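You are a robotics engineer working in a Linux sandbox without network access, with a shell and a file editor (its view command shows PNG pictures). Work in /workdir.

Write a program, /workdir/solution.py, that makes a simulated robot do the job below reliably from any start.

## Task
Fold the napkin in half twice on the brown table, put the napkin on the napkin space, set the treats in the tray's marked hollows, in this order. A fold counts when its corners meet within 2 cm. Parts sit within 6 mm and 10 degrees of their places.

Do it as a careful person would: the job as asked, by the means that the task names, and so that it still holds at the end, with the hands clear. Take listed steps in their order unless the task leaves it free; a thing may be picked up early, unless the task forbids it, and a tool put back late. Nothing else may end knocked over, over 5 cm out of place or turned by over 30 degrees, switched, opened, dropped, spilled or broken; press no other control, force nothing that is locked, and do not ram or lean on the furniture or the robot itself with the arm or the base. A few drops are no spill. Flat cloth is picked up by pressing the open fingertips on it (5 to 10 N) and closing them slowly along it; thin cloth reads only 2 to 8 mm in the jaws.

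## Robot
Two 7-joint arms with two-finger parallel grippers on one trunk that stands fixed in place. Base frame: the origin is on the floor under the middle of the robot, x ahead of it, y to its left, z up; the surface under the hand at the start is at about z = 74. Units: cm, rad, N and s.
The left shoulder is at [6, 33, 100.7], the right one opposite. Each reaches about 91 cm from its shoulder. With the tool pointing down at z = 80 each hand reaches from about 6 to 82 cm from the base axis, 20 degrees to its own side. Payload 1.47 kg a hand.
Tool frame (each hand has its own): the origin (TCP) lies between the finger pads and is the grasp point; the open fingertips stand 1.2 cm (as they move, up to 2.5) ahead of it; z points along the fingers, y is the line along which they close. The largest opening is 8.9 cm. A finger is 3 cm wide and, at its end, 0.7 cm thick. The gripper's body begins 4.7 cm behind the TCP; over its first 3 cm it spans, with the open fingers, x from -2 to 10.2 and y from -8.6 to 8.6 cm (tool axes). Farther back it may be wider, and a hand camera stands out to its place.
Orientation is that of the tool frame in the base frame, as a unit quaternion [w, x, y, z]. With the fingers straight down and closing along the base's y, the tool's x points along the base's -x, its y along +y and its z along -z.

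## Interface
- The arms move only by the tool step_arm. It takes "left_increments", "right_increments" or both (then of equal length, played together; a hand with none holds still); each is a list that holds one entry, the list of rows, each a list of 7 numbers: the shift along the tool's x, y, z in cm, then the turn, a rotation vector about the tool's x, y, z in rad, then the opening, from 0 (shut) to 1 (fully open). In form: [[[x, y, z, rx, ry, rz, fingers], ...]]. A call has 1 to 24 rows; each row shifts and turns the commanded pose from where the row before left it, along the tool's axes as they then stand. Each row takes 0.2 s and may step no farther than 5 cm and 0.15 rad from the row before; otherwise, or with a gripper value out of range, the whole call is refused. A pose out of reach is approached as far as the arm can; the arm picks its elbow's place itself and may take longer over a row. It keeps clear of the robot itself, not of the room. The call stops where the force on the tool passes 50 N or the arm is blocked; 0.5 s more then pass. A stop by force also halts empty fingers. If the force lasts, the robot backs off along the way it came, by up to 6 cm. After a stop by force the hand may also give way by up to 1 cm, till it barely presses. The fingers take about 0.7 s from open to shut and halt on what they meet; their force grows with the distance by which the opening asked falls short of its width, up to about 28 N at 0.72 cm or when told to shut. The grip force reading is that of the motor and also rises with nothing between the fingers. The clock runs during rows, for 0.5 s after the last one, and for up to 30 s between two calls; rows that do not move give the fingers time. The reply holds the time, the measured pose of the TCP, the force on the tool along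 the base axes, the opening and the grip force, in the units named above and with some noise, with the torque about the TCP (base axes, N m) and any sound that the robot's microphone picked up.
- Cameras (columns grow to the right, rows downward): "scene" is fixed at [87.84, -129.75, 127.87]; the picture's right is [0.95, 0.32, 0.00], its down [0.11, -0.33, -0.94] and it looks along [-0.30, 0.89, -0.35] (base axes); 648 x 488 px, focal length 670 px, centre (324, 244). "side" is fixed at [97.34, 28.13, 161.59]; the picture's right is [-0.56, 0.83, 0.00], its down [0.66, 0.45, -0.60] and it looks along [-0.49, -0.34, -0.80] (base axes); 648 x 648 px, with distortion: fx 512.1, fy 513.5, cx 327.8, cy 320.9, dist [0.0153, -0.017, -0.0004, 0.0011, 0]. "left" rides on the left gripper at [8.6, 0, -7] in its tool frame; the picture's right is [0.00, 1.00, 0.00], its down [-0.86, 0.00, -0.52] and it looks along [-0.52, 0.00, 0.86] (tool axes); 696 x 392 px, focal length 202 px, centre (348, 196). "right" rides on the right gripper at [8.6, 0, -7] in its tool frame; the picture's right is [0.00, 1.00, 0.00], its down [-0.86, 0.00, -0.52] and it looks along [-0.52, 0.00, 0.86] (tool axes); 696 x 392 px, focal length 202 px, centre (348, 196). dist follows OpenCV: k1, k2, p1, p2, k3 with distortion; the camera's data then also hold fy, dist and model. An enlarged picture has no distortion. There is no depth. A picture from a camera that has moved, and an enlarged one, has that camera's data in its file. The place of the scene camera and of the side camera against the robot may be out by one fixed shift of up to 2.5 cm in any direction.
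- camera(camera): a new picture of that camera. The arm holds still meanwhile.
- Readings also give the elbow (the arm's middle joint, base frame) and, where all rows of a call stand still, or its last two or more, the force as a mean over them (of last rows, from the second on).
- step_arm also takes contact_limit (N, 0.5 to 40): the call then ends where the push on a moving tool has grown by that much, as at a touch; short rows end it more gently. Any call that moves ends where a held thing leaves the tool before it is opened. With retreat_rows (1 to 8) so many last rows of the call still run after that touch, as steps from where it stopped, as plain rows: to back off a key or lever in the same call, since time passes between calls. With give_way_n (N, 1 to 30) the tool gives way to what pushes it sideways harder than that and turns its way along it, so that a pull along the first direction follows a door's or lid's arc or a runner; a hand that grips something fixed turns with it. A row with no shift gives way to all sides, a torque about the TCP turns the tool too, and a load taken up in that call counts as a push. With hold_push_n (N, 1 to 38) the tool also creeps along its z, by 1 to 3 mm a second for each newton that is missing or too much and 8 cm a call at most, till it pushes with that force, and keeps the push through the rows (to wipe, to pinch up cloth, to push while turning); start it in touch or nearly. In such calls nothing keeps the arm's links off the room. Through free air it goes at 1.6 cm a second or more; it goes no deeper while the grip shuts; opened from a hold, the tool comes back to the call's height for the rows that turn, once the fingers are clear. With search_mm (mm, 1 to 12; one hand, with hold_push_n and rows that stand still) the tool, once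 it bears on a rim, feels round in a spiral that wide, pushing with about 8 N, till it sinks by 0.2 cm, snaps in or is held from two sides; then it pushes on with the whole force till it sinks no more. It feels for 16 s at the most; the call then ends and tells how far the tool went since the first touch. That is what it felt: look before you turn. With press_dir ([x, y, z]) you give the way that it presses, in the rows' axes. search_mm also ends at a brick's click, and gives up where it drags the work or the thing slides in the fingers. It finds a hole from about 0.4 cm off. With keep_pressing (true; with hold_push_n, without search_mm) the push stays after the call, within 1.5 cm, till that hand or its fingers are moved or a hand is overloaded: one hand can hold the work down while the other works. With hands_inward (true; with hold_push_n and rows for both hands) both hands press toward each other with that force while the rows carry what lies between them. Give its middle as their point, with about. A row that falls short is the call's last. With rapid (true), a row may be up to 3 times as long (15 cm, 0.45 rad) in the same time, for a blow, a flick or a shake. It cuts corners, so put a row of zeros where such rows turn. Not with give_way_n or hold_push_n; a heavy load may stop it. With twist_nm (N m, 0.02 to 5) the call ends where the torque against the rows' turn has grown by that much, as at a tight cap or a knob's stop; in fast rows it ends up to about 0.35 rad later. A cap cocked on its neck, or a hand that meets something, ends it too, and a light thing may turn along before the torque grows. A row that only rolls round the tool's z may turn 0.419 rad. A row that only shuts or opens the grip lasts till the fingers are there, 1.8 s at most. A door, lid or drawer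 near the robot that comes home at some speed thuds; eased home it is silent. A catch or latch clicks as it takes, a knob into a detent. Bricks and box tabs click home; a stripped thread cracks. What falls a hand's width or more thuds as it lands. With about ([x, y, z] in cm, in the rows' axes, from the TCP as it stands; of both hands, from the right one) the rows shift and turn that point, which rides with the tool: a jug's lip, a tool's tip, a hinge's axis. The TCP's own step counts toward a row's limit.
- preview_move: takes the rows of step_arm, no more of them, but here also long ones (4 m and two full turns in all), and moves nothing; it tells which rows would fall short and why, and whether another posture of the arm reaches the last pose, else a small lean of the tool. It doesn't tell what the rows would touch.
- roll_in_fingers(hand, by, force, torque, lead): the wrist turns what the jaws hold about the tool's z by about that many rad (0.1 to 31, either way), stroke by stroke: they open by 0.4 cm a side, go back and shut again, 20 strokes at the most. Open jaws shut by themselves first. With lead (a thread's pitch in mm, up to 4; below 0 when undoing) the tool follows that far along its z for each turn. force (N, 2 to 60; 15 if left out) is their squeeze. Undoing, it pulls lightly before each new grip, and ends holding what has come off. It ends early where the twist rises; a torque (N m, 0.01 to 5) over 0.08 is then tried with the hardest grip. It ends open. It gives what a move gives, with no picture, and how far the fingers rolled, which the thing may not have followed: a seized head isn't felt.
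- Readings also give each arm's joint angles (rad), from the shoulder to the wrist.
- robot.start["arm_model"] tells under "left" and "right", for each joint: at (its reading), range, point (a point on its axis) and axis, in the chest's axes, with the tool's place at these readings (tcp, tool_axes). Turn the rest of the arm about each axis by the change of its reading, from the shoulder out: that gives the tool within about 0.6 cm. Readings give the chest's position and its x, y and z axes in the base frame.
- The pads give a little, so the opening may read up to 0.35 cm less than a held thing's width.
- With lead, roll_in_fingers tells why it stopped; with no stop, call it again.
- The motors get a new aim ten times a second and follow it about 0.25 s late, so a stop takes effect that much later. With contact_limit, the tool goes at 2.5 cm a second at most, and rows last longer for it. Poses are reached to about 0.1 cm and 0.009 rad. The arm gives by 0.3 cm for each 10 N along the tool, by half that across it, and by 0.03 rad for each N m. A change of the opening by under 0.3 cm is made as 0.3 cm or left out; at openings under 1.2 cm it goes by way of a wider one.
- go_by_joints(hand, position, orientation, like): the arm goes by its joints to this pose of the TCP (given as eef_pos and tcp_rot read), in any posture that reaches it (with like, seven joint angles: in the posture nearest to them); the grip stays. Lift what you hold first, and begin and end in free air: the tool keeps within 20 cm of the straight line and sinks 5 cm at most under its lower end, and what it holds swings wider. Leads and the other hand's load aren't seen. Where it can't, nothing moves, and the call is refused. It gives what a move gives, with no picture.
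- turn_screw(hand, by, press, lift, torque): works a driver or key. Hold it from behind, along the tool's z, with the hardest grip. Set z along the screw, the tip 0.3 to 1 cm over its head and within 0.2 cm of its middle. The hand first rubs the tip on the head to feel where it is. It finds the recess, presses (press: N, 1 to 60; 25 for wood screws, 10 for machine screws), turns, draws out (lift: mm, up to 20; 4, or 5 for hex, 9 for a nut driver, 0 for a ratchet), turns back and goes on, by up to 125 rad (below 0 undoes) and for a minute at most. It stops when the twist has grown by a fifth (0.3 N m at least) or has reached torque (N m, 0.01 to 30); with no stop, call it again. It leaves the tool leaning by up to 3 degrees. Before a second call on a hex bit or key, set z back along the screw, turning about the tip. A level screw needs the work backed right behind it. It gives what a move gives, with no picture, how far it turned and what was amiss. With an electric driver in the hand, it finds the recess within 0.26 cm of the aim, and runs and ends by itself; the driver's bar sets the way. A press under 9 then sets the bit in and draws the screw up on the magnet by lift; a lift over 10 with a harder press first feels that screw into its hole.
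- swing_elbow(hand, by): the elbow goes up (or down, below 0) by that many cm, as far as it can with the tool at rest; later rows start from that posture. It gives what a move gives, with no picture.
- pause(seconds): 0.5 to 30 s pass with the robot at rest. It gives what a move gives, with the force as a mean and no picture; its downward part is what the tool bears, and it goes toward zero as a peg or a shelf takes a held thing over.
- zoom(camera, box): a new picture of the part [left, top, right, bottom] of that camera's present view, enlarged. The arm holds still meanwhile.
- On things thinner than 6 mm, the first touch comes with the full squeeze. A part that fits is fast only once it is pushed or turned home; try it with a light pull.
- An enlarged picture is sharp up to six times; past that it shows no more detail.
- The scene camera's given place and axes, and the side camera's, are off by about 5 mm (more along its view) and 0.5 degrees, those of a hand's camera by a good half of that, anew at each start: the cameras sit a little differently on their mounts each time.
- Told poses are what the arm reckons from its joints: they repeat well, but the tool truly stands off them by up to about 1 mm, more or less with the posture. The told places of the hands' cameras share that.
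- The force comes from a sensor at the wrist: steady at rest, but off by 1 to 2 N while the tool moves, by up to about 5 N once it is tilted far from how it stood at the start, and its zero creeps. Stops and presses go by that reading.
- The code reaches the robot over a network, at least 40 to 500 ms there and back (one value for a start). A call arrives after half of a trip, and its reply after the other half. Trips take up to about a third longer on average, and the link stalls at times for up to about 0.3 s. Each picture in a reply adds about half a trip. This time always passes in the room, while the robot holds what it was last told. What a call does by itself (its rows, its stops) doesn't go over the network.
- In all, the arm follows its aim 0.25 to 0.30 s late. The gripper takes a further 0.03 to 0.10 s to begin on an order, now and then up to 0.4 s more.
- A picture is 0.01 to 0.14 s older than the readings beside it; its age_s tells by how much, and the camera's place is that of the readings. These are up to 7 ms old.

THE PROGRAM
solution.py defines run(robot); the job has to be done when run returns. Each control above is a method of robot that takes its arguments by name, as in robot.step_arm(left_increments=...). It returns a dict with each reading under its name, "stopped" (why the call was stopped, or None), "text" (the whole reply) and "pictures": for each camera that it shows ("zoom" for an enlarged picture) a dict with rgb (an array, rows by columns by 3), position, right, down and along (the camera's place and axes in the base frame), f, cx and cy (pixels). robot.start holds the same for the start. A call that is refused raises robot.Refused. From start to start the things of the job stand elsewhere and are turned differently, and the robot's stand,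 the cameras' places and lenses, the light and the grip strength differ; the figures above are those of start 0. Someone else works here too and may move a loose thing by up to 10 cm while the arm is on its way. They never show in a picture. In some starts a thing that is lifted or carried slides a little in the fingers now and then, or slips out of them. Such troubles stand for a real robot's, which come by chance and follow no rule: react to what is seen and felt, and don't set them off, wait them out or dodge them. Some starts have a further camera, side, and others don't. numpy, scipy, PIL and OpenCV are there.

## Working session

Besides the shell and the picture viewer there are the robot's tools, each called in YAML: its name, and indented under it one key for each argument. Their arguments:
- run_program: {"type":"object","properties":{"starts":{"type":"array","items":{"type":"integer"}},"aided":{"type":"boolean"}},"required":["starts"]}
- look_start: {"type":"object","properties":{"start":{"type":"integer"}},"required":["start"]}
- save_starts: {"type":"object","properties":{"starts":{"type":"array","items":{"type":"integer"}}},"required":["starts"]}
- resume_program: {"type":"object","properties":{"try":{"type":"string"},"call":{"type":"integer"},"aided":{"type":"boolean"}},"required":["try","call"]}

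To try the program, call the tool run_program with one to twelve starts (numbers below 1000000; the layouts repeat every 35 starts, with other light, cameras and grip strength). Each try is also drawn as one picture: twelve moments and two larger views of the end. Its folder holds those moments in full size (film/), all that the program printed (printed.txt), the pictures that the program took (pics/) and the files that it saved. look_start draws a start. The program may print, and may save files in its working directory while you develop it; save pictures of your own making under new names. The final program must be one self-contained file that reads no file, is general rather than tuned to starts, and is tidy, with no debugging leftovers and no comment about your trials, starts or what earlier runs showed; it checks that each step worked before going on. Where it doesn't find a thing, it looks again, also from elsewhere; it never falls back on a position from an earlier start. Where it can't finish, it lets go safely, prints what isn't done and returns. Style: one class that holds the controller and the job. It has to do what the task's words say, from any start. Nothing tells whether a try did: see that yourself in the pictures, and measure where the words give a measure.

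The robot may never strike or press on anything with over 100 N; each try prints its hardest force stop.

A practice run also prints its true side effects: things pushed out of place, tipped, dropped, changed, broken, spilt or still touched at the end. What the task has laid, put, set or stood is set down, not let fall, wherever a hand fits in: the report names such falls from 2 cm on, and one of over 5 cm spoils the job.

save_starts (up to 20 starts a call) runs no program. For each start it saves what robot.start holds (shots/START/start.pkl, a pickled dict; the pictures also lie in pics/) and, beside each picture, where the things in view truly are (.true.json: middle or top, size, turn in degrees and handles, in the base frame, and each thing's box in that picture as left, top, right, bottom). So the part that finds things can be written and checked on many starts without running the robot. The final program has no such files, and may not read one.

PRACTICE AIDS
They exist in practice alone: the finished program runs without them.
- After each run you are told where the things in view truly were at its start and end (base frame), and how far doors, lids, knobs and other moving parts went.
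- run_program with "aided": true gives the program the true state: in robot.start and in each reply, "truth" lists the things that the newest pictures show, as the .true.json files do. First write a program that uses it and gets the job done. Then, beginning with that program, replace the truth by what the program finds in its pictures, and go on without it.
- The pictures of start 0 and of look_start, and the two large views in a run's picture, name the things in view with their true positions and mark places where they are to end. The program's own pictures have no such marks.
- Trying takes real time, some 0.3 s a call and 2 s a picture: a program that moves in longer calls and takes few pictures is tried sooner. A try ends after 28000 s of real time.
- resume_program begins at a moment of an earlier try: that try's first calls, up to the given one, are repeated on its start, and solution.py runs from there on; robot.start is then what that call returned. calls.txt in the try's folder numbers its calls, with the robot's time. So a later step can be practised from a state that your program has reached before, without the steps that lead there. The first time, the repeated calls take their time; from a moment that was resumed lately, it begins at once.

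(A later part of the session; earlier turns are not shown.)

View /workdir/v/m.png

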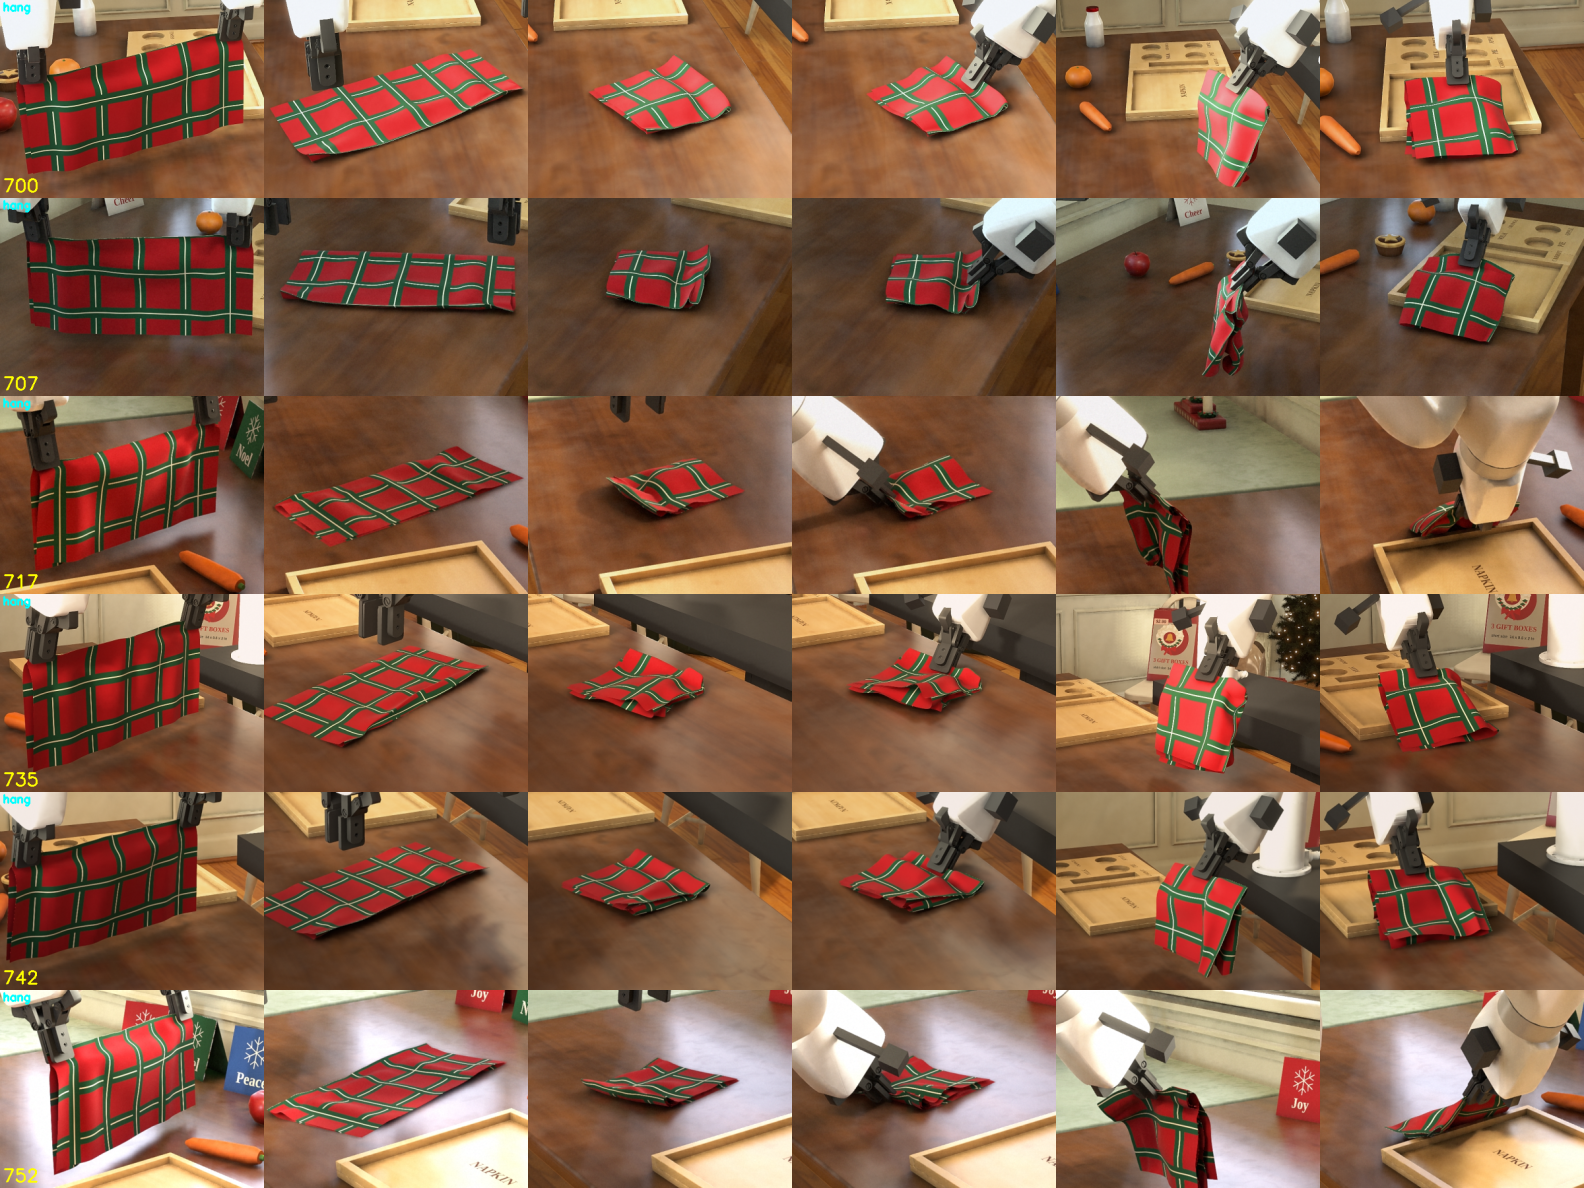

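```bash
cd /workdir && ls && ls src exp && wc -l src/*.py exp/*.py && cat build.py && cat src/a_head.py src/b_motion.py
```

```text
__pycache__
al.py
ana.py
build.py
cl.py
core.py
corr.py
counter.txt
data.py
dev.py
exp
kin.py
modes.py
mont.py
mounts.pkl
pics
prep.py
runs
shots
solution.py
src
stage.py
start0
stats.py
t1.py
t2.py
t3.py
t4.py
t5.py
t6.py
tools_truth.py
tplan.py
tplan2.py
tv.py
v
exp:
cloth.py
collect.py
corner.py
devbase.py
drag.py
full.py
lay.py
lean.py
pie.py
pin.py
probe.py
quick.py
relay_.py
s1.py
s2.py
s3.py
treats.py
two.py
varA.py
varB.py
varC.py
varD.py
varE.py

src:
a_head.py
b_motion.py
c_camera.py
d_napkin_vision.py
e_thing_vision.py
f_survey.py
g_cloth.py
h_treats.py
i_job.py
  239 src/a_head.py
  123 src/b_motion.py
   68 src/c_camera.py
   58 src/d_napkin_vision.py
  100 src/e_thing_vision.py
   58 src/f_survey.py
  191 src/g_cloth.py
  212 src/h_treats.py
   33 src/i_job.py
    7 exp/cloth.py
   26 exp/collect.py
   32 exp/corner.py
   76 exp/devbase.py
   36 exp/drag.py
   26 exp/full.py
   24 exp/lay.py
   31 exp/lean.py
   19 exp/pie.py
   32 exp/pin.py
   15 exp/probe.py
   33 exp/quick.py
   17 exp/relay_.py
   38 exp/s1.py
   60 exp/s2.py
   50 exp/s3.py
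   12 exp/treats.py
   44 exp/two.py
   12 exp/varA.py
    5 exp/varB.py
    6 exp/varC.py
    6 exp/varD.py
    4 exp/varE.py
 1693 total
import sys,glob
core=''.join(open(f).read() for f in sorted(glob.glob('/workdir/src/*.py')))
open('/workdir/core.py','w').write(core)
tail=''.join(open(f).read() for f in ['/workdir/exp/devbase.py']+sys.argv[1:]) if len(sys.argv)>1 else ''
open('/workdir/solution.py','w').write(core+tail)
"""Fold a napkin twice, lay it on its space in the tray, then set the treats in their hollows."""
import itertools
from collections import namedtuple

import cv2
import numpy as np
from scipy import ndimage, optimize
from scipy.spatial.transform import Rotation

HANDS = ('left', 'right')
UP = np.array([0., 0., 1.])
TABLE = 74.0
FULL_OPENING = 8.89
CAMERA_IN_TOOL = np.array([8.6, 0., -7.])
CLEAR_RAY = np.array([-0.24, 0., 0.97])  # middle of the view that the fingers leave free (tool axes)
REST_POSTURE = np.array([0., 0., 0., 2., 0., 1., 0.])
HANDY = np.array([42., 12.])  # where both hands work with ease
MOUNT_ERROR = np.array([0.25, 0.25, 0.3, 0.005, 0.005, 0.005])  # usual shift and turn of a hand camera

NAPKIN, PITCH, BAND = 32.0, 6.4, 1.8  # side, and spacing and width of its green bands


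class Failed(Exception):
    """A step could not be done."""


def heading(degrees):
    return np.array([np.cos(np.radians(degrees)), np.sin(np.radians(degrees)), 0.])


def bearing(v):
    return np.degrees(np.arctan2(v[1], v[0]))


def wrap(degrees, period=360.):
    return (degrees + period / 2) % period - period / 2


def at(point, z):
    return np.array([point[0], point[1], z], float)


def apart(a, b):
    return np.hypot(a[0] - b[0], a[1] - b[1])


def turn(axis, degrees):
    return Rotation.from_rotvec(np.asarray(axis) * np.radians(degrees)).as_matrix()


def leaning(toward, degrees):
    """Rotation that tips the hand's body toward a bearing."""
    return turn(heading(toward + 90), degrees)


def pointing_down(camera_side):
    """Tool axes with the fingers straight down and the camera on the given bearing."""
    return np.stack([heading(camera_side), heading(camera_side - 90), -UP], axis=1)


def tip_ahead(opening):
    """How far the fingertips stand ahead of the TCP."""
    return np.interp(opening, [0, 3, 4.5, 6, 7, 8, 8.9], [2.5, 2.47, 2.36, 2.15, 1.9, 1.6, 1.2])


def redness(rgb):
    return (rgb[..., 0] - rgb[..., 1]) / (rgb[..., 0] + rgb[..., 1] + 20)


def plaid(along, across):
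    """The napkin's redness at these distances from a crossing of its bands."""
    band = [np.clip(0.5 + 5 * (BAND / 2 - np.abs(wrap(d, PITCH))), 0, 1) for d in (along[:, None], across[None, :])]
    return (0.6 - np.maximum(*band)).astype(np.float32)


def best_match(image, template):
    """Correlation of the template's best fit and the (row, column) of its middle there."""
    scores = cv2.matchTemplate(np.nan_to_num(image, nan=0.15), template, cv2.TM_CCOEFF_NORMED)
    row, column = np.unravel_index(scores.argmax(), scores.shape)
    scores = np.pad(scores, 1, mode='reflect')
    lines = scores[row:row + 3, column + 1], scores[row + 1, column:column + 3]
    fraction = [0.5 * (a - c) / min(a - 2 * b + c, -1e-6) for a, b, c in lines]
    return scores.max(), np.array([row, column]) + fraction + (np.array(template.shape) - 1) / 2


def place_of(places, index):
    return places[0, 0] + index[0] * (places[1, 0] - places[0, 0]) + index[1] * (places[0, 1] - places[0, 0])


def brightness(rgb):
    return np.log(rgb[..., 1] + rgb[..., 2] + 40)


def warmth(rgb):
    return np.log(np.maximum(rgb[..., 0] - rgb[..., 2], 0) + 40)


def depth_of_colour(rgb):
    return 2 * np.log((rgb[..., 0] + 20) / (rgb[..., 1] + rgb[..., 2] + 40))


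def ring(radius, sign=1, centre=(0, 0)):
    """Outline rows (x, y, nx, ny); the normals point inward for sign 1."""
    out = np.array([heading(a)[:2] for a in np.arange(0, 360, 10)])
    return np.c_[centre + radius * out, -sign * out]


def polygon(corners, sign=1):
    """Outline rows of a counter-clockwise polygon."""
    rows = []
    for a, b in zip(np.array(corners, float), np.roll(corners, -1, axis=0)):
        length = np.linalg.norm(b - a)
        normal = sign * np.array([a[1] - b[1], b[0] - a[0]]) / length
        count = int(np.ceil(length / 0.6))
        rows += [np.r_[a + (b - a) * (n + 0.5) / count, normal] for n in range(count)]
    return np.array(rows)


def rectangle(length, width, sign=1, centre=(0, 0)):
    return polygon(np.array([(-1, -1), (1, -1), (1, 1), (-1, 1)]) * [length / 2, width / 2] + centre, sign)


def placed(local, centre, angle):
    """Points given along and to the left of a bearing, in the base frame."""
    local = np.asarray(local, float)
    return centre + local[..., :1] * heading(angle) + local[..., 1:2] * heading(angle + 90)


def outside(points, centre, angle, size):
    """How far points lie outside a rectangle; below zero within it."""
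    local = (points - centre) @ np.c_[heading(angle), heading(angle + 90)]
    return (np.abs(local) - np.divide(size, 2)).max(-1)


# How the hands hold a crease. half: half their spacing; splay: how far each leans outward
# length: cloth that hangs from the fingertips; tilt: their lean as it touches down
# drag, tail: how far it is drawn along while and after it is lowered
Hold = namedtuple('Hold', 'half splay back_to_back length tilt drag tail skew', defaults=[0])
CARRYING = Hold(0.0, {'right': 0}, False, 13.8, 25, 2.5, 1.8)
SCOOP_LEAN = 40

# size, result: the napkin before and after; offsets: of each pinch from its even place; marks: the crossings by them
# least: what the jaws read with all layers in them; direction, lean: how it is best laid down
# behind: where its middle then lies from the fingertips; quarter: the turn from there to its new bearing
Fold = namedtuple('Fold', 'hold size result offsets marks opening least direction lean behind quarter')
OPEN, STRIP, SQUARE = (NAPKIN, NAPKIN), (NAPKIN, NAPKIN / 2), (NAPKIN / 2, NAPKIN / 2)
FIRST_FOLD = Fold(Hold(14.0, {'left': 0, 'right': 0}, False, 13.7, 15, 2.0, 0.7), OPEN, STRIP,
                  {'left': (-0.08, 0), 'right': (-0.17, 0)}, {'left': -12.8, 'right': 12.8}, 4.6, 0.08, 110, 35, 5.3, 90)
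SECOND_FOLD = Fold(Hold(5.7, {'left': 12, 'right': 12}, True, 11.55, 25, 3.5, 3.0), STRIP, SQUARE,
                   {'left': (-0.68, 0.3), 'right': (-0.68, -0.6)}, {'left': -1.6, 'right': 4.8}, FULL_OPENING, 0.18, 200, 0, 2.9, 0)


def on_crease(hold, middle, toward, lean=0., opening=None):
    """Waypoint with the shut fingertips on a crease that is to be laid down toward a bearing."""
    waypoint = {}
    for hand, splay in hold.splay.items():
        side = toward + (90 if hand == 'right' else -90)
        axes = leaning(toward, lean) @ leaning(side, splay) @ pointing_down(hold.skew + (side if hold.back_to_back else toward - 90))
        tip = middle + hold.half * heading(side) + 1.5 * np.sin(np.radians(splay)) * UP
        waypoint[hand] = tip - tip_ahead(0) * axes[:, 2], axes, opening
    return waypoint


def laying(hold, start, toward, end, direction, lean, height=0.):
    """(fingertips, bearing, lean) by which cloth is lifted at start, carried hanging and laid flat, ending at end."""
    forward, run = heading(direction), hold.length + hold.drag
    touch = end - (run + hold.tail) * forward
    hanging = touch - 1.5 * forward + (hold.length + 2) * UP
    steps = [(at(start + share * (hanging - start), max(hanging[2], height)), toward + share * (direction - toward),
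              hold.tilt * share ** 2) for share in np.linspace(0, 1, 9)] + [(hanging, direction, hold.tilt)]
    for share in np.linspace(0, 1, 9):
        tip = touch + run * (1 - (1 - share) ** 1.4) * forward + np.interp(share, (0, 1), (hold.length - 0.3, 1.5)) * UP
        steps.append((tip, direction, np.interp(share, (0.3, 0.9), (hold.tilt, lean))))
    return steps + [(end + z * UP, direction, lean) for z in (1.5, 1 + lean / 150)]


def leaving(tip, toward, lean):
    """(fingertips, bearing, lean, opening) by which a crease that has been laid down is let go."""
    steps = [(tip, toward, lean, opening) for opening in np.interp(range(4), (0, 2), (1.3, 4 - lean / 16))]
    return steps + [(tip + ahead * heading(toward) + rise * UP, toward, lean * (rise < 5), None)
                    for ahead, rise in ((2, 1.8), (2 + lean / 25, 3.7), (3 + lean / 25, 12))]


def scooping(middle, toward, ahead, opening, rise=0., lean=None):
    """Waypoint with the lower fingertips just off the table, this far from the napkin's middle toward its crease."""
    lean = SCOOP_LEAN if lean is None else lean
    waypoint, lower = {}, leaning(toward, lean) @ heading(toward)
    for hand, (position, axes, _) in on_crease(CARRYING, middle + ahead * heading(toward), toward, lean).items():
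        lip = at(position + tip_ahead(0) * axes[:, 2], TABLE + 0.08 - 0.7 * lower[2] + 1.5 * abs(axes[2, 0]) + rise)
        waypoint[hand] = lip - lower * opening / 2 - axes[:, 2] * tip_ahead(opening), axes, opening
    return waypoint


# outline, level: what is seen from above and how high it lies; turns: the bearings to try for it
# tint: green's share between blue and red; squeeze: opening asked of the jaws; grip: height of the fingertips
Treat = namedtuple('Treat', 'outline level turns features least tint width squeeze height grip hollow')
CARROT_SIDE = [(-5.8, 0.9), (-4.6, 1.26), (1.2, 1.15), (4.95, 0.85), (5.9, 0.28)]
CARROT = polygon([(x, -y) for x, y in CARROT_SIDE] + CARROT_SIDE[::-1])
PIE = np.r_[ring(2.13, -1), polygon([heading(36 * n)[:2] * (0.95 if n % 2 else 2.0) for n in range(10)])]
TREATS = {
    'carrot': Treat(CARROT, 1.1, range(0, 360, 6), [warmth], 0.78, (0.2, 0.6), 2.3, 1.5, 2.5, 0.2, (4.43, 0.)),
    'pie': Treat(PIE, 2.7, range(0, 72, 9), [brightness], 0.55, None, 5.4, 4.9, 2.9, 1.25, (9.62, -4.5)),
    'apple': Treat(ring(2.77), 2.6, [0], [redness, depth_of_colour], 0.5, (-0.6, 0.18), 5.5, 4.7, 4.8, 1.3, (17.03, -4.5)),
    'orange': Treat(ring(2.8), 2.2, [0], [warmth, depth_of_colour], 0.55, (0.2, 0.8), 5.5, 4.7, 4.4, 1.25, (17.03, 6.2)),
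    'milk': Treat(ring(1.62), 10.2, [0], [redness, depth_of_colour], 0.6, (-0.6, 0.18), 4.8, 4.0, 10.4, 4.0, (9.62, 6.2)),
}
TRAY_TOP, TRAY_FLOOR, TRAY_SIZE = TABLE + 1.8, TABLE + 0.8, (41.3, 23.0)
NAPKIN_SPACE, SPACE_SIDE = (-9.15, 0.), 20.85
TRAY_FRAME = np.r_[rectangle(*TRAY_SIZE), rectangle(SPACE_SIDE, SPACE_SIDE, -1, NAPKIN_SPACE),
                   rectangle(3.2, 14, -1, TREATS['carrot'].hollow)]
HOLLOWS = {name: ring(radius, -1, TREATS[name].hollow)
           for name, radius in (('pie', 2.6), ('apple', 2.4), ('orange', 2.4), ('milk', 2.55))}


def in_hand_boxes(opening):
    """The room that a hand takes, as (lowest, highest) corners in the tool's axes."""
    return np.array([((-1.5, -opening / 2 - 1.0, -1), (1.5, opening / 2 + 1.0, 2.5)),
                     ((-2, -opening / 2 - 2.5, -4), (2, opening / 2 + 2.5, -1)),
                     ((-2, -8.6, -11), (2, 8.6, -4)),
                     ((2, -3, -13), (10.5, 3, -4.7)),
                     ((-4.5, -6.5, -26), (4.5, 6.5, -7.7))])


def surface(name, centre, angle):
    """Points on the sides and top of a treat whose outline lies at this place."""
    treat = TREATS[name]
    shape = CARROT if name == 'carrot' else ring(treat.width / 2)
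    sections = [(1, treat.level), (0.6, treat.height)]
    if name == 'milk':
        sections = [(1, 2), (1, 4), (1, 6), (0.8, 8), (0.7, treat.height)]
    return np.concatenate([placed(size * shape[::2, :2], centre + (z - treat.level) * UP, angle)
                           for size, z in sections])


def clearance(position, axes, opening, obstacles):
    local = ((obstacles - position) @ axes)[:, None]
    low, high = in_hand_boxes(opening).transpose(1, 0, 2)
    return np.linalg.norm(np.maximum(np.maximum(low - local, local - high), 0), axis=2).min(initial=99)


class TreatTrayJob:
    def __init__(self, robot):
        self.robot = robot
        self.now = robot.start
        self.chest = np.array(robot.start['chest position'], float)
        self.opening = {h: min(FULL_OPENING, robot.start[h + '_grip_width']) for h in HANDS}
        self.mount = {h: np.zeros(6) for h in HANDS}
        self.tray = None  # middle, bearing
        self.napkin = None  # middle, bearing, size; its creases lie ahead and to the right
        self.bounds = None  # lowest and highest corner of the area that is known to be table
        self.treats, self.seated = {}, set()

    # ---------------------------------------------------------------- arms

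    def call(self, control, **arguments):
        reply = getattr(self.robot, control)(**arguments)
        if 'left_eef_pos' in reply:
            self.now = reply
        return reply

    def pose(self, hand):
        w, x, y, z = self.now[hand + '_tcp_rot']
        return np.array(self.now[hand + '_eef_pos'], float), Rotation.from_quat([x, y, z, w]).as_matrix()

    def width(self, hand):
        return self.now[hand + '_grip_width']

    def shoulder(self, hand):
        return self.chest + self.robot.start['arm_model'][hand]['point'][0]

    def outward(self, hand, point):
        return bearing(point - self.shoulder(hand))

    def spare_reach(self, hand, position, axes):
        """Length left in the arm at this pose, below zero when it is out of reach."""
        span = position - 24.7 * axes[:, 2] - self.shoulder(hand)
        along = span @ axes[:, 2]
        return 64.9 - np.hypot(along, np.sqrt(span @ span - along ** 2) - 7.6)

    def strain(self, hand, position, axes):
        """By how much a pose is too far from the shoulder, or too near to it or to the rest of the robot."""
        wrist, spare = position - 24.7 * axes[:, 2], self.spare_reach(hand, position, axes)
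        other = apart(wrist, self.shoulder(HANDS[hand == 'left']))
        return max(1 - spare, (spare - 42) / 2, (22 - other) / 4,
                   (self.chest[0] + 17 - wrist[0]) / 4 * (abs(wrist[1]) < 33), 0)

    def posture(self, hand, position, axes):
        """Joint angles for a pose, with the elbow up and the wrist far from its limits."""
        model = self.robot.start['arm_model'][hand]
        points, directions = np.array(model['point']) + self.chest, np.array(model['axis'], float)
        low, high = np.array(model['range']).T
        angles = REST_POSTURE.copy()
        for step in range(80):
            rotation, shift, joints = np.eye(3), np.zeros(3), []
            for point, axis, change in zip(points, directions, angles - model['at']):
                joints.append((rotation @ point + shift, rotation @ axis))
                local = turn(axis, np.degrees(change))
                shift, rotation = shift + rotation @ (point - local @ point), rotation @ local
            tcp = rotation @ (self.chest + model['tcp']) + shift
            twist = Rotation.from_matrix(axes @ np.array(model['tool_axes']) @ rotation.T).as_rotvec()
            error = np.r_[(position - tcp) / 30, twist]
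            if step >= 40 and np.linalg.norm(error) < 2e-3:
                break
            jacobian = np.array([np.r_[np.cross(a, tcp - p) / 30, a] for p, a in joints]).T
            inverse = jacobian.T @ np.linalg.inv(jacobian @ jacobian.T + 1e-3 * np.eye(6))
            change = inverse @ error
            if step < 40:
                change += 0.3 * (np.eye(7) - inverse @ jacobian) @ (REST_POSTURE - angles)
            angles = np.clip(angles + change / max(1, np.abs(change).max() / 0.4), low + 0.08, high - 0.08)
        return angles

    def follow(self, waypoints, step=4.0, **options):
        """Move through waypoints {hand: (position, axes, opening or None)}; True if the last was reached."""
        last = {h: self.pose(h) for h in waypoints[0]}
        rows = {h: [] for h in last}
        for waypoint in waypoints:
            twists = {h: Rotation.from_matrix(last[h][1].T @ waypoint[h][1]).as_rotvec() for h in last}
            count = int(np.ceil(max(max(np.linalg.norm(waypoint[h][0] - last[h][0]) / step,
                                        np.linalg.norm(twists[h]) / 0.14, 0.5) for h in last)))
            for hand, (position, axes, opening) in waypoint.items():
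                if opening is not None:
                    self.opening[hand] = opening
                shift, frame = (position - last[hand][0]) / count, last[hand][1]
                for _ in range(count):
                    row = np.r_[frame.T @ shift, twists[hand] / count, self.opening[hand] / FULL_OPENING]
                    rows[hand].append(row.tolist())
                    frame = frame @ Rotation.from_rotvec(twists[hand] / count).as_matrix()
                last[hand] = position, axes
        for first in range(0, len(rows[hand]), 24):
            increments = {h + '_increments': [rows[h][first:first + 24]] for h in rows}
            if self.call('step_arm', **increments, **options)['stopped']:
                return False
        return all(self.is_at(h, *last[h]) for h in last)

    def is_at(self, hand, position, axes):
        here, frame = self.pose(hand)
        return np.linalg.norm(here - position) < 0.6 and Rotation.from_matrix(frame.T @ axes).magnitude() < 0.05

    def move(self, hand, position, axes=None, opening=None, **options):
        axes = self.pose(hand)[1] if axes is None else axes
        return self.follow([{hand: (position, axes, opening)}], **options)

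    def travel(self, hand, position, axes, opening=None):
        """Bring an empty hand to a pose in free air, in a good posture."""
        here, frame = self.pose(hand)
        if here[2] < TABLE + 19:
            self.move(hand, at(here, TABLE + 20))
        high = at(position, max(position[2], TABLE + 20))
        x, y, z, w = Rotation.from_matrix(axes).as_quat().tolist()
        try:
            self.call('go_by_joints', hand=hand, position=high.tolist(), orientation=[w, x, y, z],
                      like=self.posture(hand, high, axes).tolist())
        except self.robot.Refused:
            self.move(hand, high, axes)
        if opening is None and self.is_at(hand, position, axes):
            return True
        return self.follow([{hand: (high, axes, opening)}, {hand: (position, axes, None)}])

    def park(self, hand):
        side = 1 if hand == 'left' else -1
        self.travel(hand, self.shoulder(hand) + [36, 14 * side, 10], pointing_down(20 * side), FULL_OPENING)
```

```bash
cd /workdir && cat src/g_cloth.py src/i_job.py
```

```text
    # ---------------------------------------------------------------- napkin

    def see_napkin(self):
        """Look where the napkin lies, and that it lies as neatly as it should; gives its middle and bearing."""
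        near, angle, size = self.napkin
        for farther, swing in (0, 0), (10, 40), (16, -40):
            view = self.look('right', near, 0.4 * size[0] + 12 + farther, 0.5 * size[0] + 24 + farther, swing)
            found = self.find_napkin(view, size, near, 12, angle + np.arange(-30, 31, 2.))
            self.note('stray', found and self.stray_cloth(view, *found, size))
            if found and (size == OPEN or self.stray_cloth(view, *found, size) < 3):
                self.napkin = *found, size
                self.note_treats(view, found[0])
                return found
        raise Failed('I do not see the napkin lie flat with its corners together')

    def hindrance(self, waypoints, patches, things):
        """How badly these poses, and these patches (middle, bearing, size) of cloth, fit the arms and the things."""
        total = sum(max(0, 1.3 - outside(things, *patch).min(initial=99)) for patch in patches)
        for waypoint in waypoints:
            for hand, (position, axes, _) in waypoint.items():
                total += 2 * self.strain(hand, position, axes) + max(0, 2 - clearance(position, axes, 5, things))
        return total

    def plan_fold(self, fold, middle, toward):
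        """The (end, direction, lean) that suits this fold and the step after it best."""
        hold, things, (low, high) = fold.hold, self.things(), self.bounds
        size = hold.length + hold.drag + hold.tail + 5, fold.size[1] + 1.5

        def plan(values):
            return at(values, TABLE), values[2], np.clip(values[3], 0, fold.lean)

        def cost(values):
            end, direction, lean = plan(values)
            steps = laying(hold, middle, toward, end, direction, lean)[::2]
            poses = [on_crease(hold, *step) for step in steps + leaving(*steps[-1])[-2:]]
            laid, bed = (end - distance * heading(direction) for distance in (fold.behind, size[0] / 2 - 3))
            rim = placed(rectangle(*size), bed, direction)
            if fold.result == STRIP:
                poses += [on_crease(SECOND_FOLD.hold, laid + z * UP, direction + 90) for z in (0, 14)]
            else:
                poses += [scooping(laid, direction, 9, 4, rise) for rise in (0, 3)]
                rim = np.r_[rim, [laid + 11.5 * heading(direction)]]
            patches = [(tip, turned, (7, size[1])) for tip, turned, _ in steps[1:4]] + [(bed, direction, size)] * 4
            overhang = max(0, low[0] - rim[:, 0].min(), (rim[:, :2] - high).max())
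            unusual = ((direction - fold.direction) / 20) ** 2 + ((values[3] - fold.lean) / 22) ** 2
            return self.hindrance(poses, patches, things) + 4 * overhang + unusual + apart(end, HANDY) / 30

        fits, spread = [], np.r_[np.zeros((1, 4)), np.diag([-6, 8, 12, -8])]
        for place, share in (HANDY, 1), (middle[:2], 0.4):
            first = np.array([*place, fold.direction, share * fold.lean])
            fits.append(optimize.minimize(cost, first, method='Nelder-Mead',
                                          options=dict(initial_simplex=first + spread, xatol=0.3, fatol=0.03)))
        best = min(fits, key=lambda fit: fit.fun)
        self.note('plan', best.fun, best.x, best.nfev)
        return plan(best.x)

    def reaching(self, hold, *step):
        """Waypoint on a crease, with the right hand leant outward as far as its reach needs."""
        for more in range(0, 15, 2):
            waypoint = on_crease(hold._replace(splay=dict(hold.splay, right=hold.splay['right'] + more)), *step)
            if self.spare_reach('right', *waypoint['right'][:2]) > 0.9:
                break
        return waypoint

    def aim(self, fold, hands):
        """Hover over the fold line and give each hand's pose on it as its own camera sees it, or None."""
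        hold, (middle, toward, _) = fold.hold, self.napkin
        hover = self.reaching(hold._replace(half=max(hold.half, 11)), middle + 13 * UP, toward, 0, fold.opening)
        if not all([self.travel(hand, *hover[hand]) for hand in hands]):
            return None
        poses = {}
        for hand in hands:
            mark = placed((0, fold.marks[hand]), middle, toward)
            view = self.shoot(hand, mark, 18)
            whole, seen = self.find_napkin(view, fold.size, middle, 11, [toward]), self.crossing(view, mark, toward, 2.2)
            self.note('mark', hand, None if seen is None else (seen, seen - mark))
            if seen is None or whole and abs((whole[0] - middle) @ heading(toward)) > 3:
                return None
            along, across = (seen - mark) @ np.c_[heading(toward), heading(toward + 90)]
            offset = np.add(fold.offsets[hand], (along, np.clip(across, -0.7, 0.7)))
            poses[hand] = self.reaching(hold, placed(offset, middle, toward), toward)[hand]
        return poses

    def pinch(self, poses, opening):
        """Press the open fingertips on the cloth and close them slowly along it."""
        sunk = tip_ahead(0) - tip_ahead(opening) - 0.9
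        self.follow([{hand: (position + sunk * axes[:, 2] + z * UP, axes, opening)
                      for hand, (position, axes, _) in poses.items()} for z in (5, 0)])
        for _ in range(4):
            count = int(max(self.width(hand) for hand in poses) / 0.8) + 3
            shares = np.r_[np.ones(3), np.linspace(1, 0, count + 1), 0, 0]
            rows = {hand + '_increments': [[[0] * 6 + [share * min(self.width(hand) / FULL_OPENING, 1)] for share in shares]]
                    for hand in poses}
            if not self.call('step_arm', hold_push_n=7, **rows)['stopped']:
                break
        self.opening.update(dict.fromkeys(poses, 0.))
        self.note('pinch', [(hand, self.width(hand)) for hand in poses])

    def take_up(self, fold):
        """Pinch the fold line with both hands; a hand that misses a layer aims afresh and tries again."""
        missed = HANDS
        for attempt in range(3):
            if not (poses := self.aim(fold, missed)):
                break
            self.pinch(poses, min(fold.opening + 0.4 * attempt, FULL_OPENING))
            missed = [hand for hand in HANDS if not fold.least <= self.width(hand) < 1]
            if not missed:
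                return True
            self.open_hands(missed)
        if holding := [hand for hand in HANDS if hand not in missed]:
            self.open_hands(holding)
        return False

    def open_hands(self, hands):
        poses = {hand: self.pose(hand) for hand in hands}
        self.follow([{hand: (position + z * UP, axes, opening) for hand, (position, axes) in poses.items()}
                     for z, opening in ((0.3, 1.5), (0.3, 3), (0.3, 4.5), (6, 4.5))])

    def lead(self, hold, steps):
        """Take held cloth through these steps, going on after a stop for as long as it stays in the jaws."""
        route = [self.reaching(hold, *step) for step in steps]
        for _ in range(3):
            if self.follow(route, step=2.2) or min(self.width(hand) for hand in hold.splay) < 0.05:
                break
            here = self.pose('right')[0]
            route = route[np.argmin([np.linalg.norm(waypoint['right'][0] - here) for waypoint in route]):]

    def lay(self, hold, steps):
        self.lead(hold, steps[:10])
        self.lead(hold, steps[10:])
        self.follow([self.reaching(hold, *step) for step in leaving(*steps[-1])])

    def fold(self, fold):
        """Lift the napkin by its middle line, so that it hangs double, and lay it down again."""
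        for _ in range(4):
            middle, toward = self.napkin[:2]
            end, direction, lean = self.plan_fold(fold, middle, toward)
            if self.take_up(fold):
                left, right = (position + tip_ahead(0) * axes[:, 2] for position, axes in map(self.pose, HANDS))
                hold = fold.hold._replace(half=apart(left, right) / 2)
                self.lay(hold, laying(hold, (left + right) / 2, toward, end, direction, lean))
                self.napkin = end - fold.behind * heading(direction), direction + fold.quarter, fold.result
            self.park('left')
            self.see_napkin()
            if self.napkin[2] == fold.result:
                return
        raise Failed('I cannot get hold of the napkin')

    def plan_transfer(self, start, toward):
        """Steps that take the hanging napkin to its space, along the side of the tray that suits best."""
        space, treats, plans = at(placed(NAPKIN_SPACE, *self.tray), TRAY_FLOOR), self.obstacles(), []
        for direction in 135 + wrap(self.tray[1] - 135, 180), 135 + wrap(self.tray[1] - 45, 180):
            end = placed((4.6, 0.45), space, direction)
            path = laying(CARRYING, start, toward, end, direction, 25)[1:8]
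            under = np.min([outside(treats, tip, turned, (8, 18)) for tip, turned, _ in path], axis=0) < 1
            height = treats[under, 2].max(initial=TRAY_TOP) + CARRYING.length + 2.5
            steps = laying(CARRYING, start, toward, end, direction, 25, height)
            cost = self.hindrance([on_crease(CARRYING, *step) for step in steps[::2]], [(*steps[9][:2], (7, 17))], treats)
            plans.append((cost + abs(direction - toward) / 200, steps))
        self.note('transfer', [(cost, steps[-1][1], steps[0][0][2]) for cost, steps in plans])
        return min(plans, key=lambda plan: plan[0])[1]

    def scoop(self, middle, toward, depth):
        """Slide one finger under the second crease and shut the other on it; True if all layers are in the jaws."""
        if not self.travel('right', *scooping(middle, toward, 9, 4, 12)['right']):
            return False
        self.follow([scooping(middle, toward, 9, 4, rise) for rise in (4, 0)])
        self.follow([scooping(middle, toward, 8 - depth, opening) for opening in (*np.linspace(4, 0, 9), 0, 0)], step=0.7)
        self.note('scoop', self.width('right'))
        if self.width('right') > 0.175:
            return True
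        self.follow([scooping(middle, toward, 8 - depth, opening) for opening in (1, 2, 3)]
                    + [scooping(middle, toward, 10, 3, rise) for rise in (0.5, 10)], step=2)
        return False

    def move_napkin(self):
        """Put the folded napkin on its space."""
        for attempt in range(4):
            self.view_tray()
            middle, toward = self.see_napkin()
            middle = placed((0, 1), middle, toward)
            if self.scoop(middle, toward, 3.2 + 0.4 * attempt):
                break
        else:
            raise Failed('I cannot get hold of the folded napkin')
        steps = self.plan_transfer(placed((-2, 0), middle, toward), toward)
        self.lead(CARRYING, [(middle + 8 * UP, toward, 0), steps[0]])
        self.lay(CARRYING, steps)
        self.napkin = at(placed(NAPKIN_SPACE, *self.tray), TRAY_FLOOR + 0.2), steps[-1][1], SQUARE
        self.see_napkin()


    # ------------------------------------------------------------------- job

    def withdraw(self, hand):
        """Set down whatever a hand still holds, and take it clear of the table."""
        if 0.05 < self.width(hand) and self.opening[hand] < self.width(hand) and self.now[hand + '_finger_force'] > 1.5:
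            self.move(hand, at(self.pose(hand)[0], TABLE + 3), step=0.5, contact_limit=5)
            self.set_opening(hand, np.linspace(self.width(hand), min(self.width(hand) + 3, FULL_OPENING), 5))
        self.park(hand)

    def work(self):
        steps = {'look round': self.survey,
                 'fold the napkin in half': lambda: self.fold(FIRST_FOLD),
                 'fold it in half again': lambda: self.fold(SECOND_FOLD),
                 'put it on the napkin space': self.move_napkin,
                 'set the treats in their hollows': self.set_treats}
        for number, step in enumerate(steps.values()):
            try:
                step()
            except (Failed, self.robot.Refused) as trouble:
                print(f"{trouble}. Not done: {'; '.join(list(steps)[number:])}.")
                break
        else:
            print('The napkin lies folded on its space and all treats sit in their hollows.')
        for hand in HANDS:
            self.withdraw(hand)

    def note(self, *a):
        pass


def run(robot):
    TreatTrayJob(robot).work()
```

```bash
cd /workdir && cat exp/lean.py exp/quick.py exp/varE.py exp/devbase.py exp/full.py
```

```text
CARRYING=CARRYING._replace(back_to_back=True)
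def ferrying(start,toward,end,direction,lean):
    f=heading(direction); start=at(start,TABLE); base=at(end,TABLE)
    up=[(start+b*heading(toward)+z*UP,toward,np.interp(z,(1.5,5),(40,lean))) for b,z in ((.3,1.5),(.3,4),(-.5,7),(-2,10),(-4,12.5),(-4.5,15))]
    a,b=up[-1][0],base-22*f+15*UP
    over=[(a+t*(b-a),toward+t*(direction-toward),lean) for t in np.linspace(0,1,7)[1:]]
    down=[(base-d*f+z*UP,direction,np.interp(d,(5,13),(28,lean))) for d,z in ((20.5,13),(18.5,11),(16,8.7),(13,6.5),(10,5),(7,4),(4,3.1),(2,2.6),(0,2.3))]
    return up,over,down[:4],down[4:]+[(end+1.17*UP,direction,28)]
class Dev(Dev):
    side=0
    def park(s,h):
        if s.napkin[2]==SQUARE: TreatTrayJob.park(s,h)
    def move_napkin(self):
        for attempt in range(3):
            middle,toward=self.napkin[:2] if attempt==0 else self.see_napkin()
            middle=placed((0,self.side),middle,toward)
            if self.scoop(middle,toward,3.2+.4*attempt): break
        else: raise Failed('no scoop')
        space=at(placed(NAPKIN_SPACE,*self.tray),TRAY_FLOOR); d=270+wrap(self.tray[1]-270,180); g=placed((4.8,0),middle,toward)
        self.offs('scoop',g,toward)
        for n,part in enumerate(ferrying(g,toward,placed((5.1,self.side-.65),space,d),d,self.lean)):
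            self.follow([self.reaching(CARRYING,*st) for st in part],step=2.2)
            self.offs('p%d'%n,*part[-1][:2])
        self.follow([self.reaching(CARRYING, *step) for step in leaving(*part[-1])])
        self.napkin=at(space,TRAY_FLOOR+.2),d,SQUARE
        self.see_napkin()
        self.note('landed',(np.array(self.T['napkin']['centre'])-space)@np.c_[heading(d),heading(d+90)])
@guarded
def run(j):
    k=j.start_no//35%2; j.lean=(42,58)[k]; j.side=.7
    j.note('VAR',k); j.setup(); j.fold(FIRST_FOLD); j.fold(SECOND_FOLD); j.move_napkin(); print(k,*j.gaps)
class Dev(Dev):
    """cloth steps on the truth, for experiments"""
    shift1={'left':0,'right':0}; shift2={'left':(0,0),'right':(0,0)}
    def setup(s):
        TreatTrayJob.park(s,'left'); TreatTrayJob.park(s,'right')
        T=s.T; tr=T['tray']; s.tray=(at(tr['centre'],TRAY_TOP),tr['yaw'])
        for k in TREATS:
            if k in T: s.treats[k]=(at(T[k]['centre'],TABLE+TREATS[k].level),T[k]['yaw'])
        c=np.array(T['napkin']['own_corners']); a=180+wrap(bearing(c[3]+c[2]-c[0]-c[1]),90); s.napkin=(at(c.mean(0),TABLE),a,OPEN)
        th=np.r_[placed(rectangle(*OPEN),*s.napkin[:2]),s.things()]; s.bounds=th[:,:2].min(0),th[:,:2].max(0)
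    def corners(s,c=None):
        s.snapshot('',s.napkin[0] if c is None else c,18); return np.array(s.T['napkin']['own_corners'])
    def view_tray(s): pass
    def see_napkin(s):
        m,a,size=s.napkin; c=s.corners()
        if size==STRIP: a+=wrap(bearing(c[2]-c[3])-a); m=at(placed((.1,-7.85),(c[2]+c[3])/2,a),m[2])
        if size==SQUARE: m=at(placed((1,-.65),np.array(s.T['napkin']['centre']),a),m[2])
        s.napkin=m,a,size; snap=s.snapshot; s.snapshot=lambda *a:0
        s.cloth({OPEN:'open',STRIP:'strip',SQUARE:'square' if m[2]<74.5 else 'tray'}[size]); s.snapshot=snap
        return m,a
    def park(s,h):
        if s.napkin[2]==SQUARE: super().park(h)
    def aim(s,fold,hands):
        hold,(middle,toward,_)=fold.hold,s.napkin
        hover=s.reaching(hold._replace(half=max(hold.half,11)),middle+13*UP,toward,0,fold.opening)
        if len(hands)==1: return super().aim(fold,hands)
        if fold.size==STRIP:
            s.follow([{h:(s.pose(h)[0]+6*UP+(8 if h=='left' else -8)*heading(90),s.pose(h)[1],None) for h in HANDS}])
        for h in HANDS: s.travel(h,*hover[h])
        return {h:s.reaching(hold,placed(np.add(fold.offsets[h],s.shift2[h] if fold.size==STRIP else (s.shift1[h],0)),middle,toward),toward)[h] for h in HANDS}
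    def offs(s,tag,tip,a):
        c=s.corners(tip-6*heading(a)); k=(c-at(tip,74))@np.c_[heading(a),heading(a+90),UP]
        s.note('OFF',tag,'gap',max(np.linalg.norm(p-q) for p in c for q in c),'along',k[:,0].round(1),'across',k[:,1].round(1),'z',k[:,2].round(1))
@guarded
def run(j):
    k=(-12,-6,6,12)[j.start_no//35%4]; j.lean=42; j.side=.7
    j.note('VAR',k); j.setup(); j.fold(FIRST_FOLD._replace(hold=FIRST_FOLD.hold._replace(skew=k))); j.fold(SECOND_FOLD); j.move_napkin(); print(k,*j.gaps)

import pickle,time,traceback,os,re
np.set_printoptions(precision=2,suppress=True,linewidth=200,legacy='1.25')
def fmt(x):
    if isinstance(x,(float,np.floating)): return '%.2f'%x
    if isinstance(x,(tuple,list)): return '('+' '.join(map(fmt,x))+')'
    return str(x).replace('\n',' | ')
TN=dict(milk='small milk bottle',pie='mince pie',orange='small orange',apple='small apple',carrot='carrot',tray='wooden treat tray',napkin='napkin')
class Dev(TreatTrayJob):
    def __init__(s,robot):
        super().__init__(robot); s.T={}; s.t0=time.time(); s.sheet=[]; s.start_no=int(re.search(r'start(\d+)',os.getcwd()).group(1)); s.eat(robot.start); s.n=0
    def eat(s,r):
        for t in r.get('truth') or []:
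            k={v:k for k,v in TN.items()}.get(t['name'])
            if k: s.T[k]=t
    def note(s,*a):
        with open('log.txt','a') as f: print('%d|%.0f'%(s.n,s.now['time_s']),*map(fmt,a),file=f)
    def call(s,c,**k):
        s.n+=1
        try: r=super().call(c,**k)
        except s.robot.Refused as e: s.note('REFUSED',c,str(e)[:200]); raise
        s.eat(r)
        if r.get('stopped') and 'contact_limit' not in k: s.note('STOPPED',c,r['stopped'],r['text'][:200])
        if c=='zoom' and k['camera'] in HANDS:
            with open('cams.txt','a') as f: print(s.n,k['camera'],*s.mount[k['camera']],file=f)
        return r
    def follow(s,w,*a,**k):
        ok=super().follow(w,*a,**k)
        if not ok and not s.now['stopped']: s.note('SHORT',{h:(s.pose(h)[0]-w[-1][h][0]).round(1) for h in w[-1]},s.now['text'][:200])
        return ok
    def snapshot(s,tag,c,rad=24,cam='scene'):
        P=s.robot.start['pictures'][cam]; H,W=P['rgb'].shape[:2]
        v=np.array(c,float)-P['position']; z=v@P['along']; u=P['cx']+P['f']*(v@P['right'])/z; w=P['cy']+P['f']*(v@P['down'])/z
        a=P['f']*rad/z; b=a*.75
        r=s.call('zoom',camera=cam,box=[int(np.clip(u-a,0,W-20)),int(np.clip(w-b,0,H-20)),int(np.clip(u+a,20,W)),int(np.clip(w+b,20,H))])
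        im=cv2.resize(r['pictures']['zoom']['rgb'][...,::-1],(400,300),interpolation=cv2.INTER_AREA)
        cv2.putText(im,tag,(4,16),0,.55,(255,255,0),2); s.sheet.append(im)
        ims=s.sheet+[im*0]*(-len(s.sheet)%4)
        cv2.imwrite('sheet.png',np.vstack([np.hstack(ims[i:i+4]) for i in range(0,len(ims),4)]))
    def report_treats(s):
        out=[]
        if 'tray' not in s.T: return ''
        for n in TREATS:
            t=s.T[n]; h=placed(TREATS[n].hollow,np.array(s.T['tray']['centre']),s.tray[1])
            out.append('%s %.2f z%.1f t%s'%(n[:3],apart(t['centre'],h),t['centre'][2],t['tilt']))
        return ' '.join(out)
def guarded(f):
    def run(robot):
        j=Dev(robot)
        try: f(j)
        except Exception as e:
            j.note(traceback.format_exc()); print('EXC',repr(e)[:100])
    return run
class Dev(Dev):
    def cloth(s,tag,rad=16,c=None):
        m,a,size=s.napkin; s.snapshot(tag,m if c is None else c,rad)
        t=s.T.get('napkin')
        if not t: return
        c=np.array(t['own_corners']); B=np.c_[heading(a),heading(a+90),UP]; k=(c-m)@B
        if size==STRIP: s.gap=max(np.linalg.norm(c[0]-c[3]),np.linalg.norm(c[1]-c[2]))
        else: s.gap=max(np.linalg.norm(p-q) for p in c for q in c)
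        s.note('CLOTH',tag,'gap',s.gap,'along',k[:,0].round(1),'across',k[:,1].round(1),'z',c[:,2],'top',t['top_z'],'open',t['lies_open'],'ctr',((np.array(t['centre'])-m)@B).round(1),'at',m,a)
        s.gaps=getattr(s,'gaps',[])+['%s %.1f'%(tag,s.gap)]
    def see_napkin(s):
        before=s.napkin
        try: return super().see_napkin()
        finally:
            s.note('expected-off',(s.napkin[0]-before[0])@np.c_[heading(before[1]),heading(before[1]+90)],s.napkin[1]-before[1])
            s.cloth({OPEN:'open',STRIP:'strip',SQUARE:'square' if s.napkin[0][2]<74.5 else 'tray'}[s.napkin[2]],20 if s.napkin[2]!=SQUARE else 13)
    def lead(s,hold,steps):
        super().lead(hold,steps); s.note('led',[s.width(h) for h in hold.splay],'real %.0f'%(time.time()-s.t0))
        if len(steps)==10:
            s.snapshot('hang',steps[-1][0]-7*UP,18); t=s.T.get('napkin'); a=steps[-1][1]
            if t: s.note('HANG',((np.array(t['own_corners'])-steps[-1][0])@np.c_[heading(a),heading(a+90),UP]).T.round(1).tolist())
    def pinch(s,poses,opening):
        super().pinch(poses,opening); s.ws=getattr(s,'ws',[])+[s.width(h) for h in poses]
class Dev(Dev):
    def landed(s,tag):
        t=s.T.get('napkin')
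        if t: s.note('landed',tag,(np.array(t['centre'])-placed(NAPKIN_SPACE,*s.tray))@np.c_[heading(s.napkin[1]),heading(s.napkin[1]+90)],wrap(s.napkin[1]-s.tray[1],90),'top',t['top_z'])
    def move_napkin(s):
        super().move_napkin(); s.landed('laid')
        m,a,_=s.napkin
        def pose(x,y,z,op=FULL_OPENING,side=a-90): return {'right':(at(placed((x,y),m,a),TRAY_FLOOR+z+tip_ahead(op)),pointing_down(side),op)}
        s.travel('right',*pose(0,0,10)['right'])
        route=[]
        for x,y in (1.5,6.3),(-1.5,6.3),(1.5,-6.3),(-1.5,-6.3): route+=[pose(x,y,4),pose(x,y,.45),pose(x,y,.45),pose(x,y,4)]
        s.follow(route,step=2)
        s.see_napkin(); s.landed('patted')
        m,a,_=s.napkin
        err=at(placed(NAPKIN_SPACE,*s.tray)-placed((-1,.7),m,a),0); s.note('err',err@np.c_[heading(a),heading(a+90)])
        s.travel('right',*pose(0,0,10)['right']); s.follow([pose(0,0,3),pose(0,0,.5)],step=2)
        R=s.pose('right')[1]
        if np.linalg.norm(err)<.5: err=err/np.linalg.norm(err)*.5
        rows=[[0]*6+[1]]*4+[[*(R.T@err/5),0,0,0,1]]*5+[[0]*6+[1]]*2
        s.call('step_arm',right_increments=[rows],hold_push_n=6); s.note('nudge',err@np.c_[heading(a),heading(a+90)],s.now['right_ft_force'])
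        s.move('right',s.pose('right')[0]+6*UP)
        s.see_napkin(); s.landed('nudged')
@guarded
def run(j):
    try: j.work()
    finally: print(*getattr(j,'gaps',[]),j.report_treats(),'real %.0f'%(time.time()-j.t0))
```

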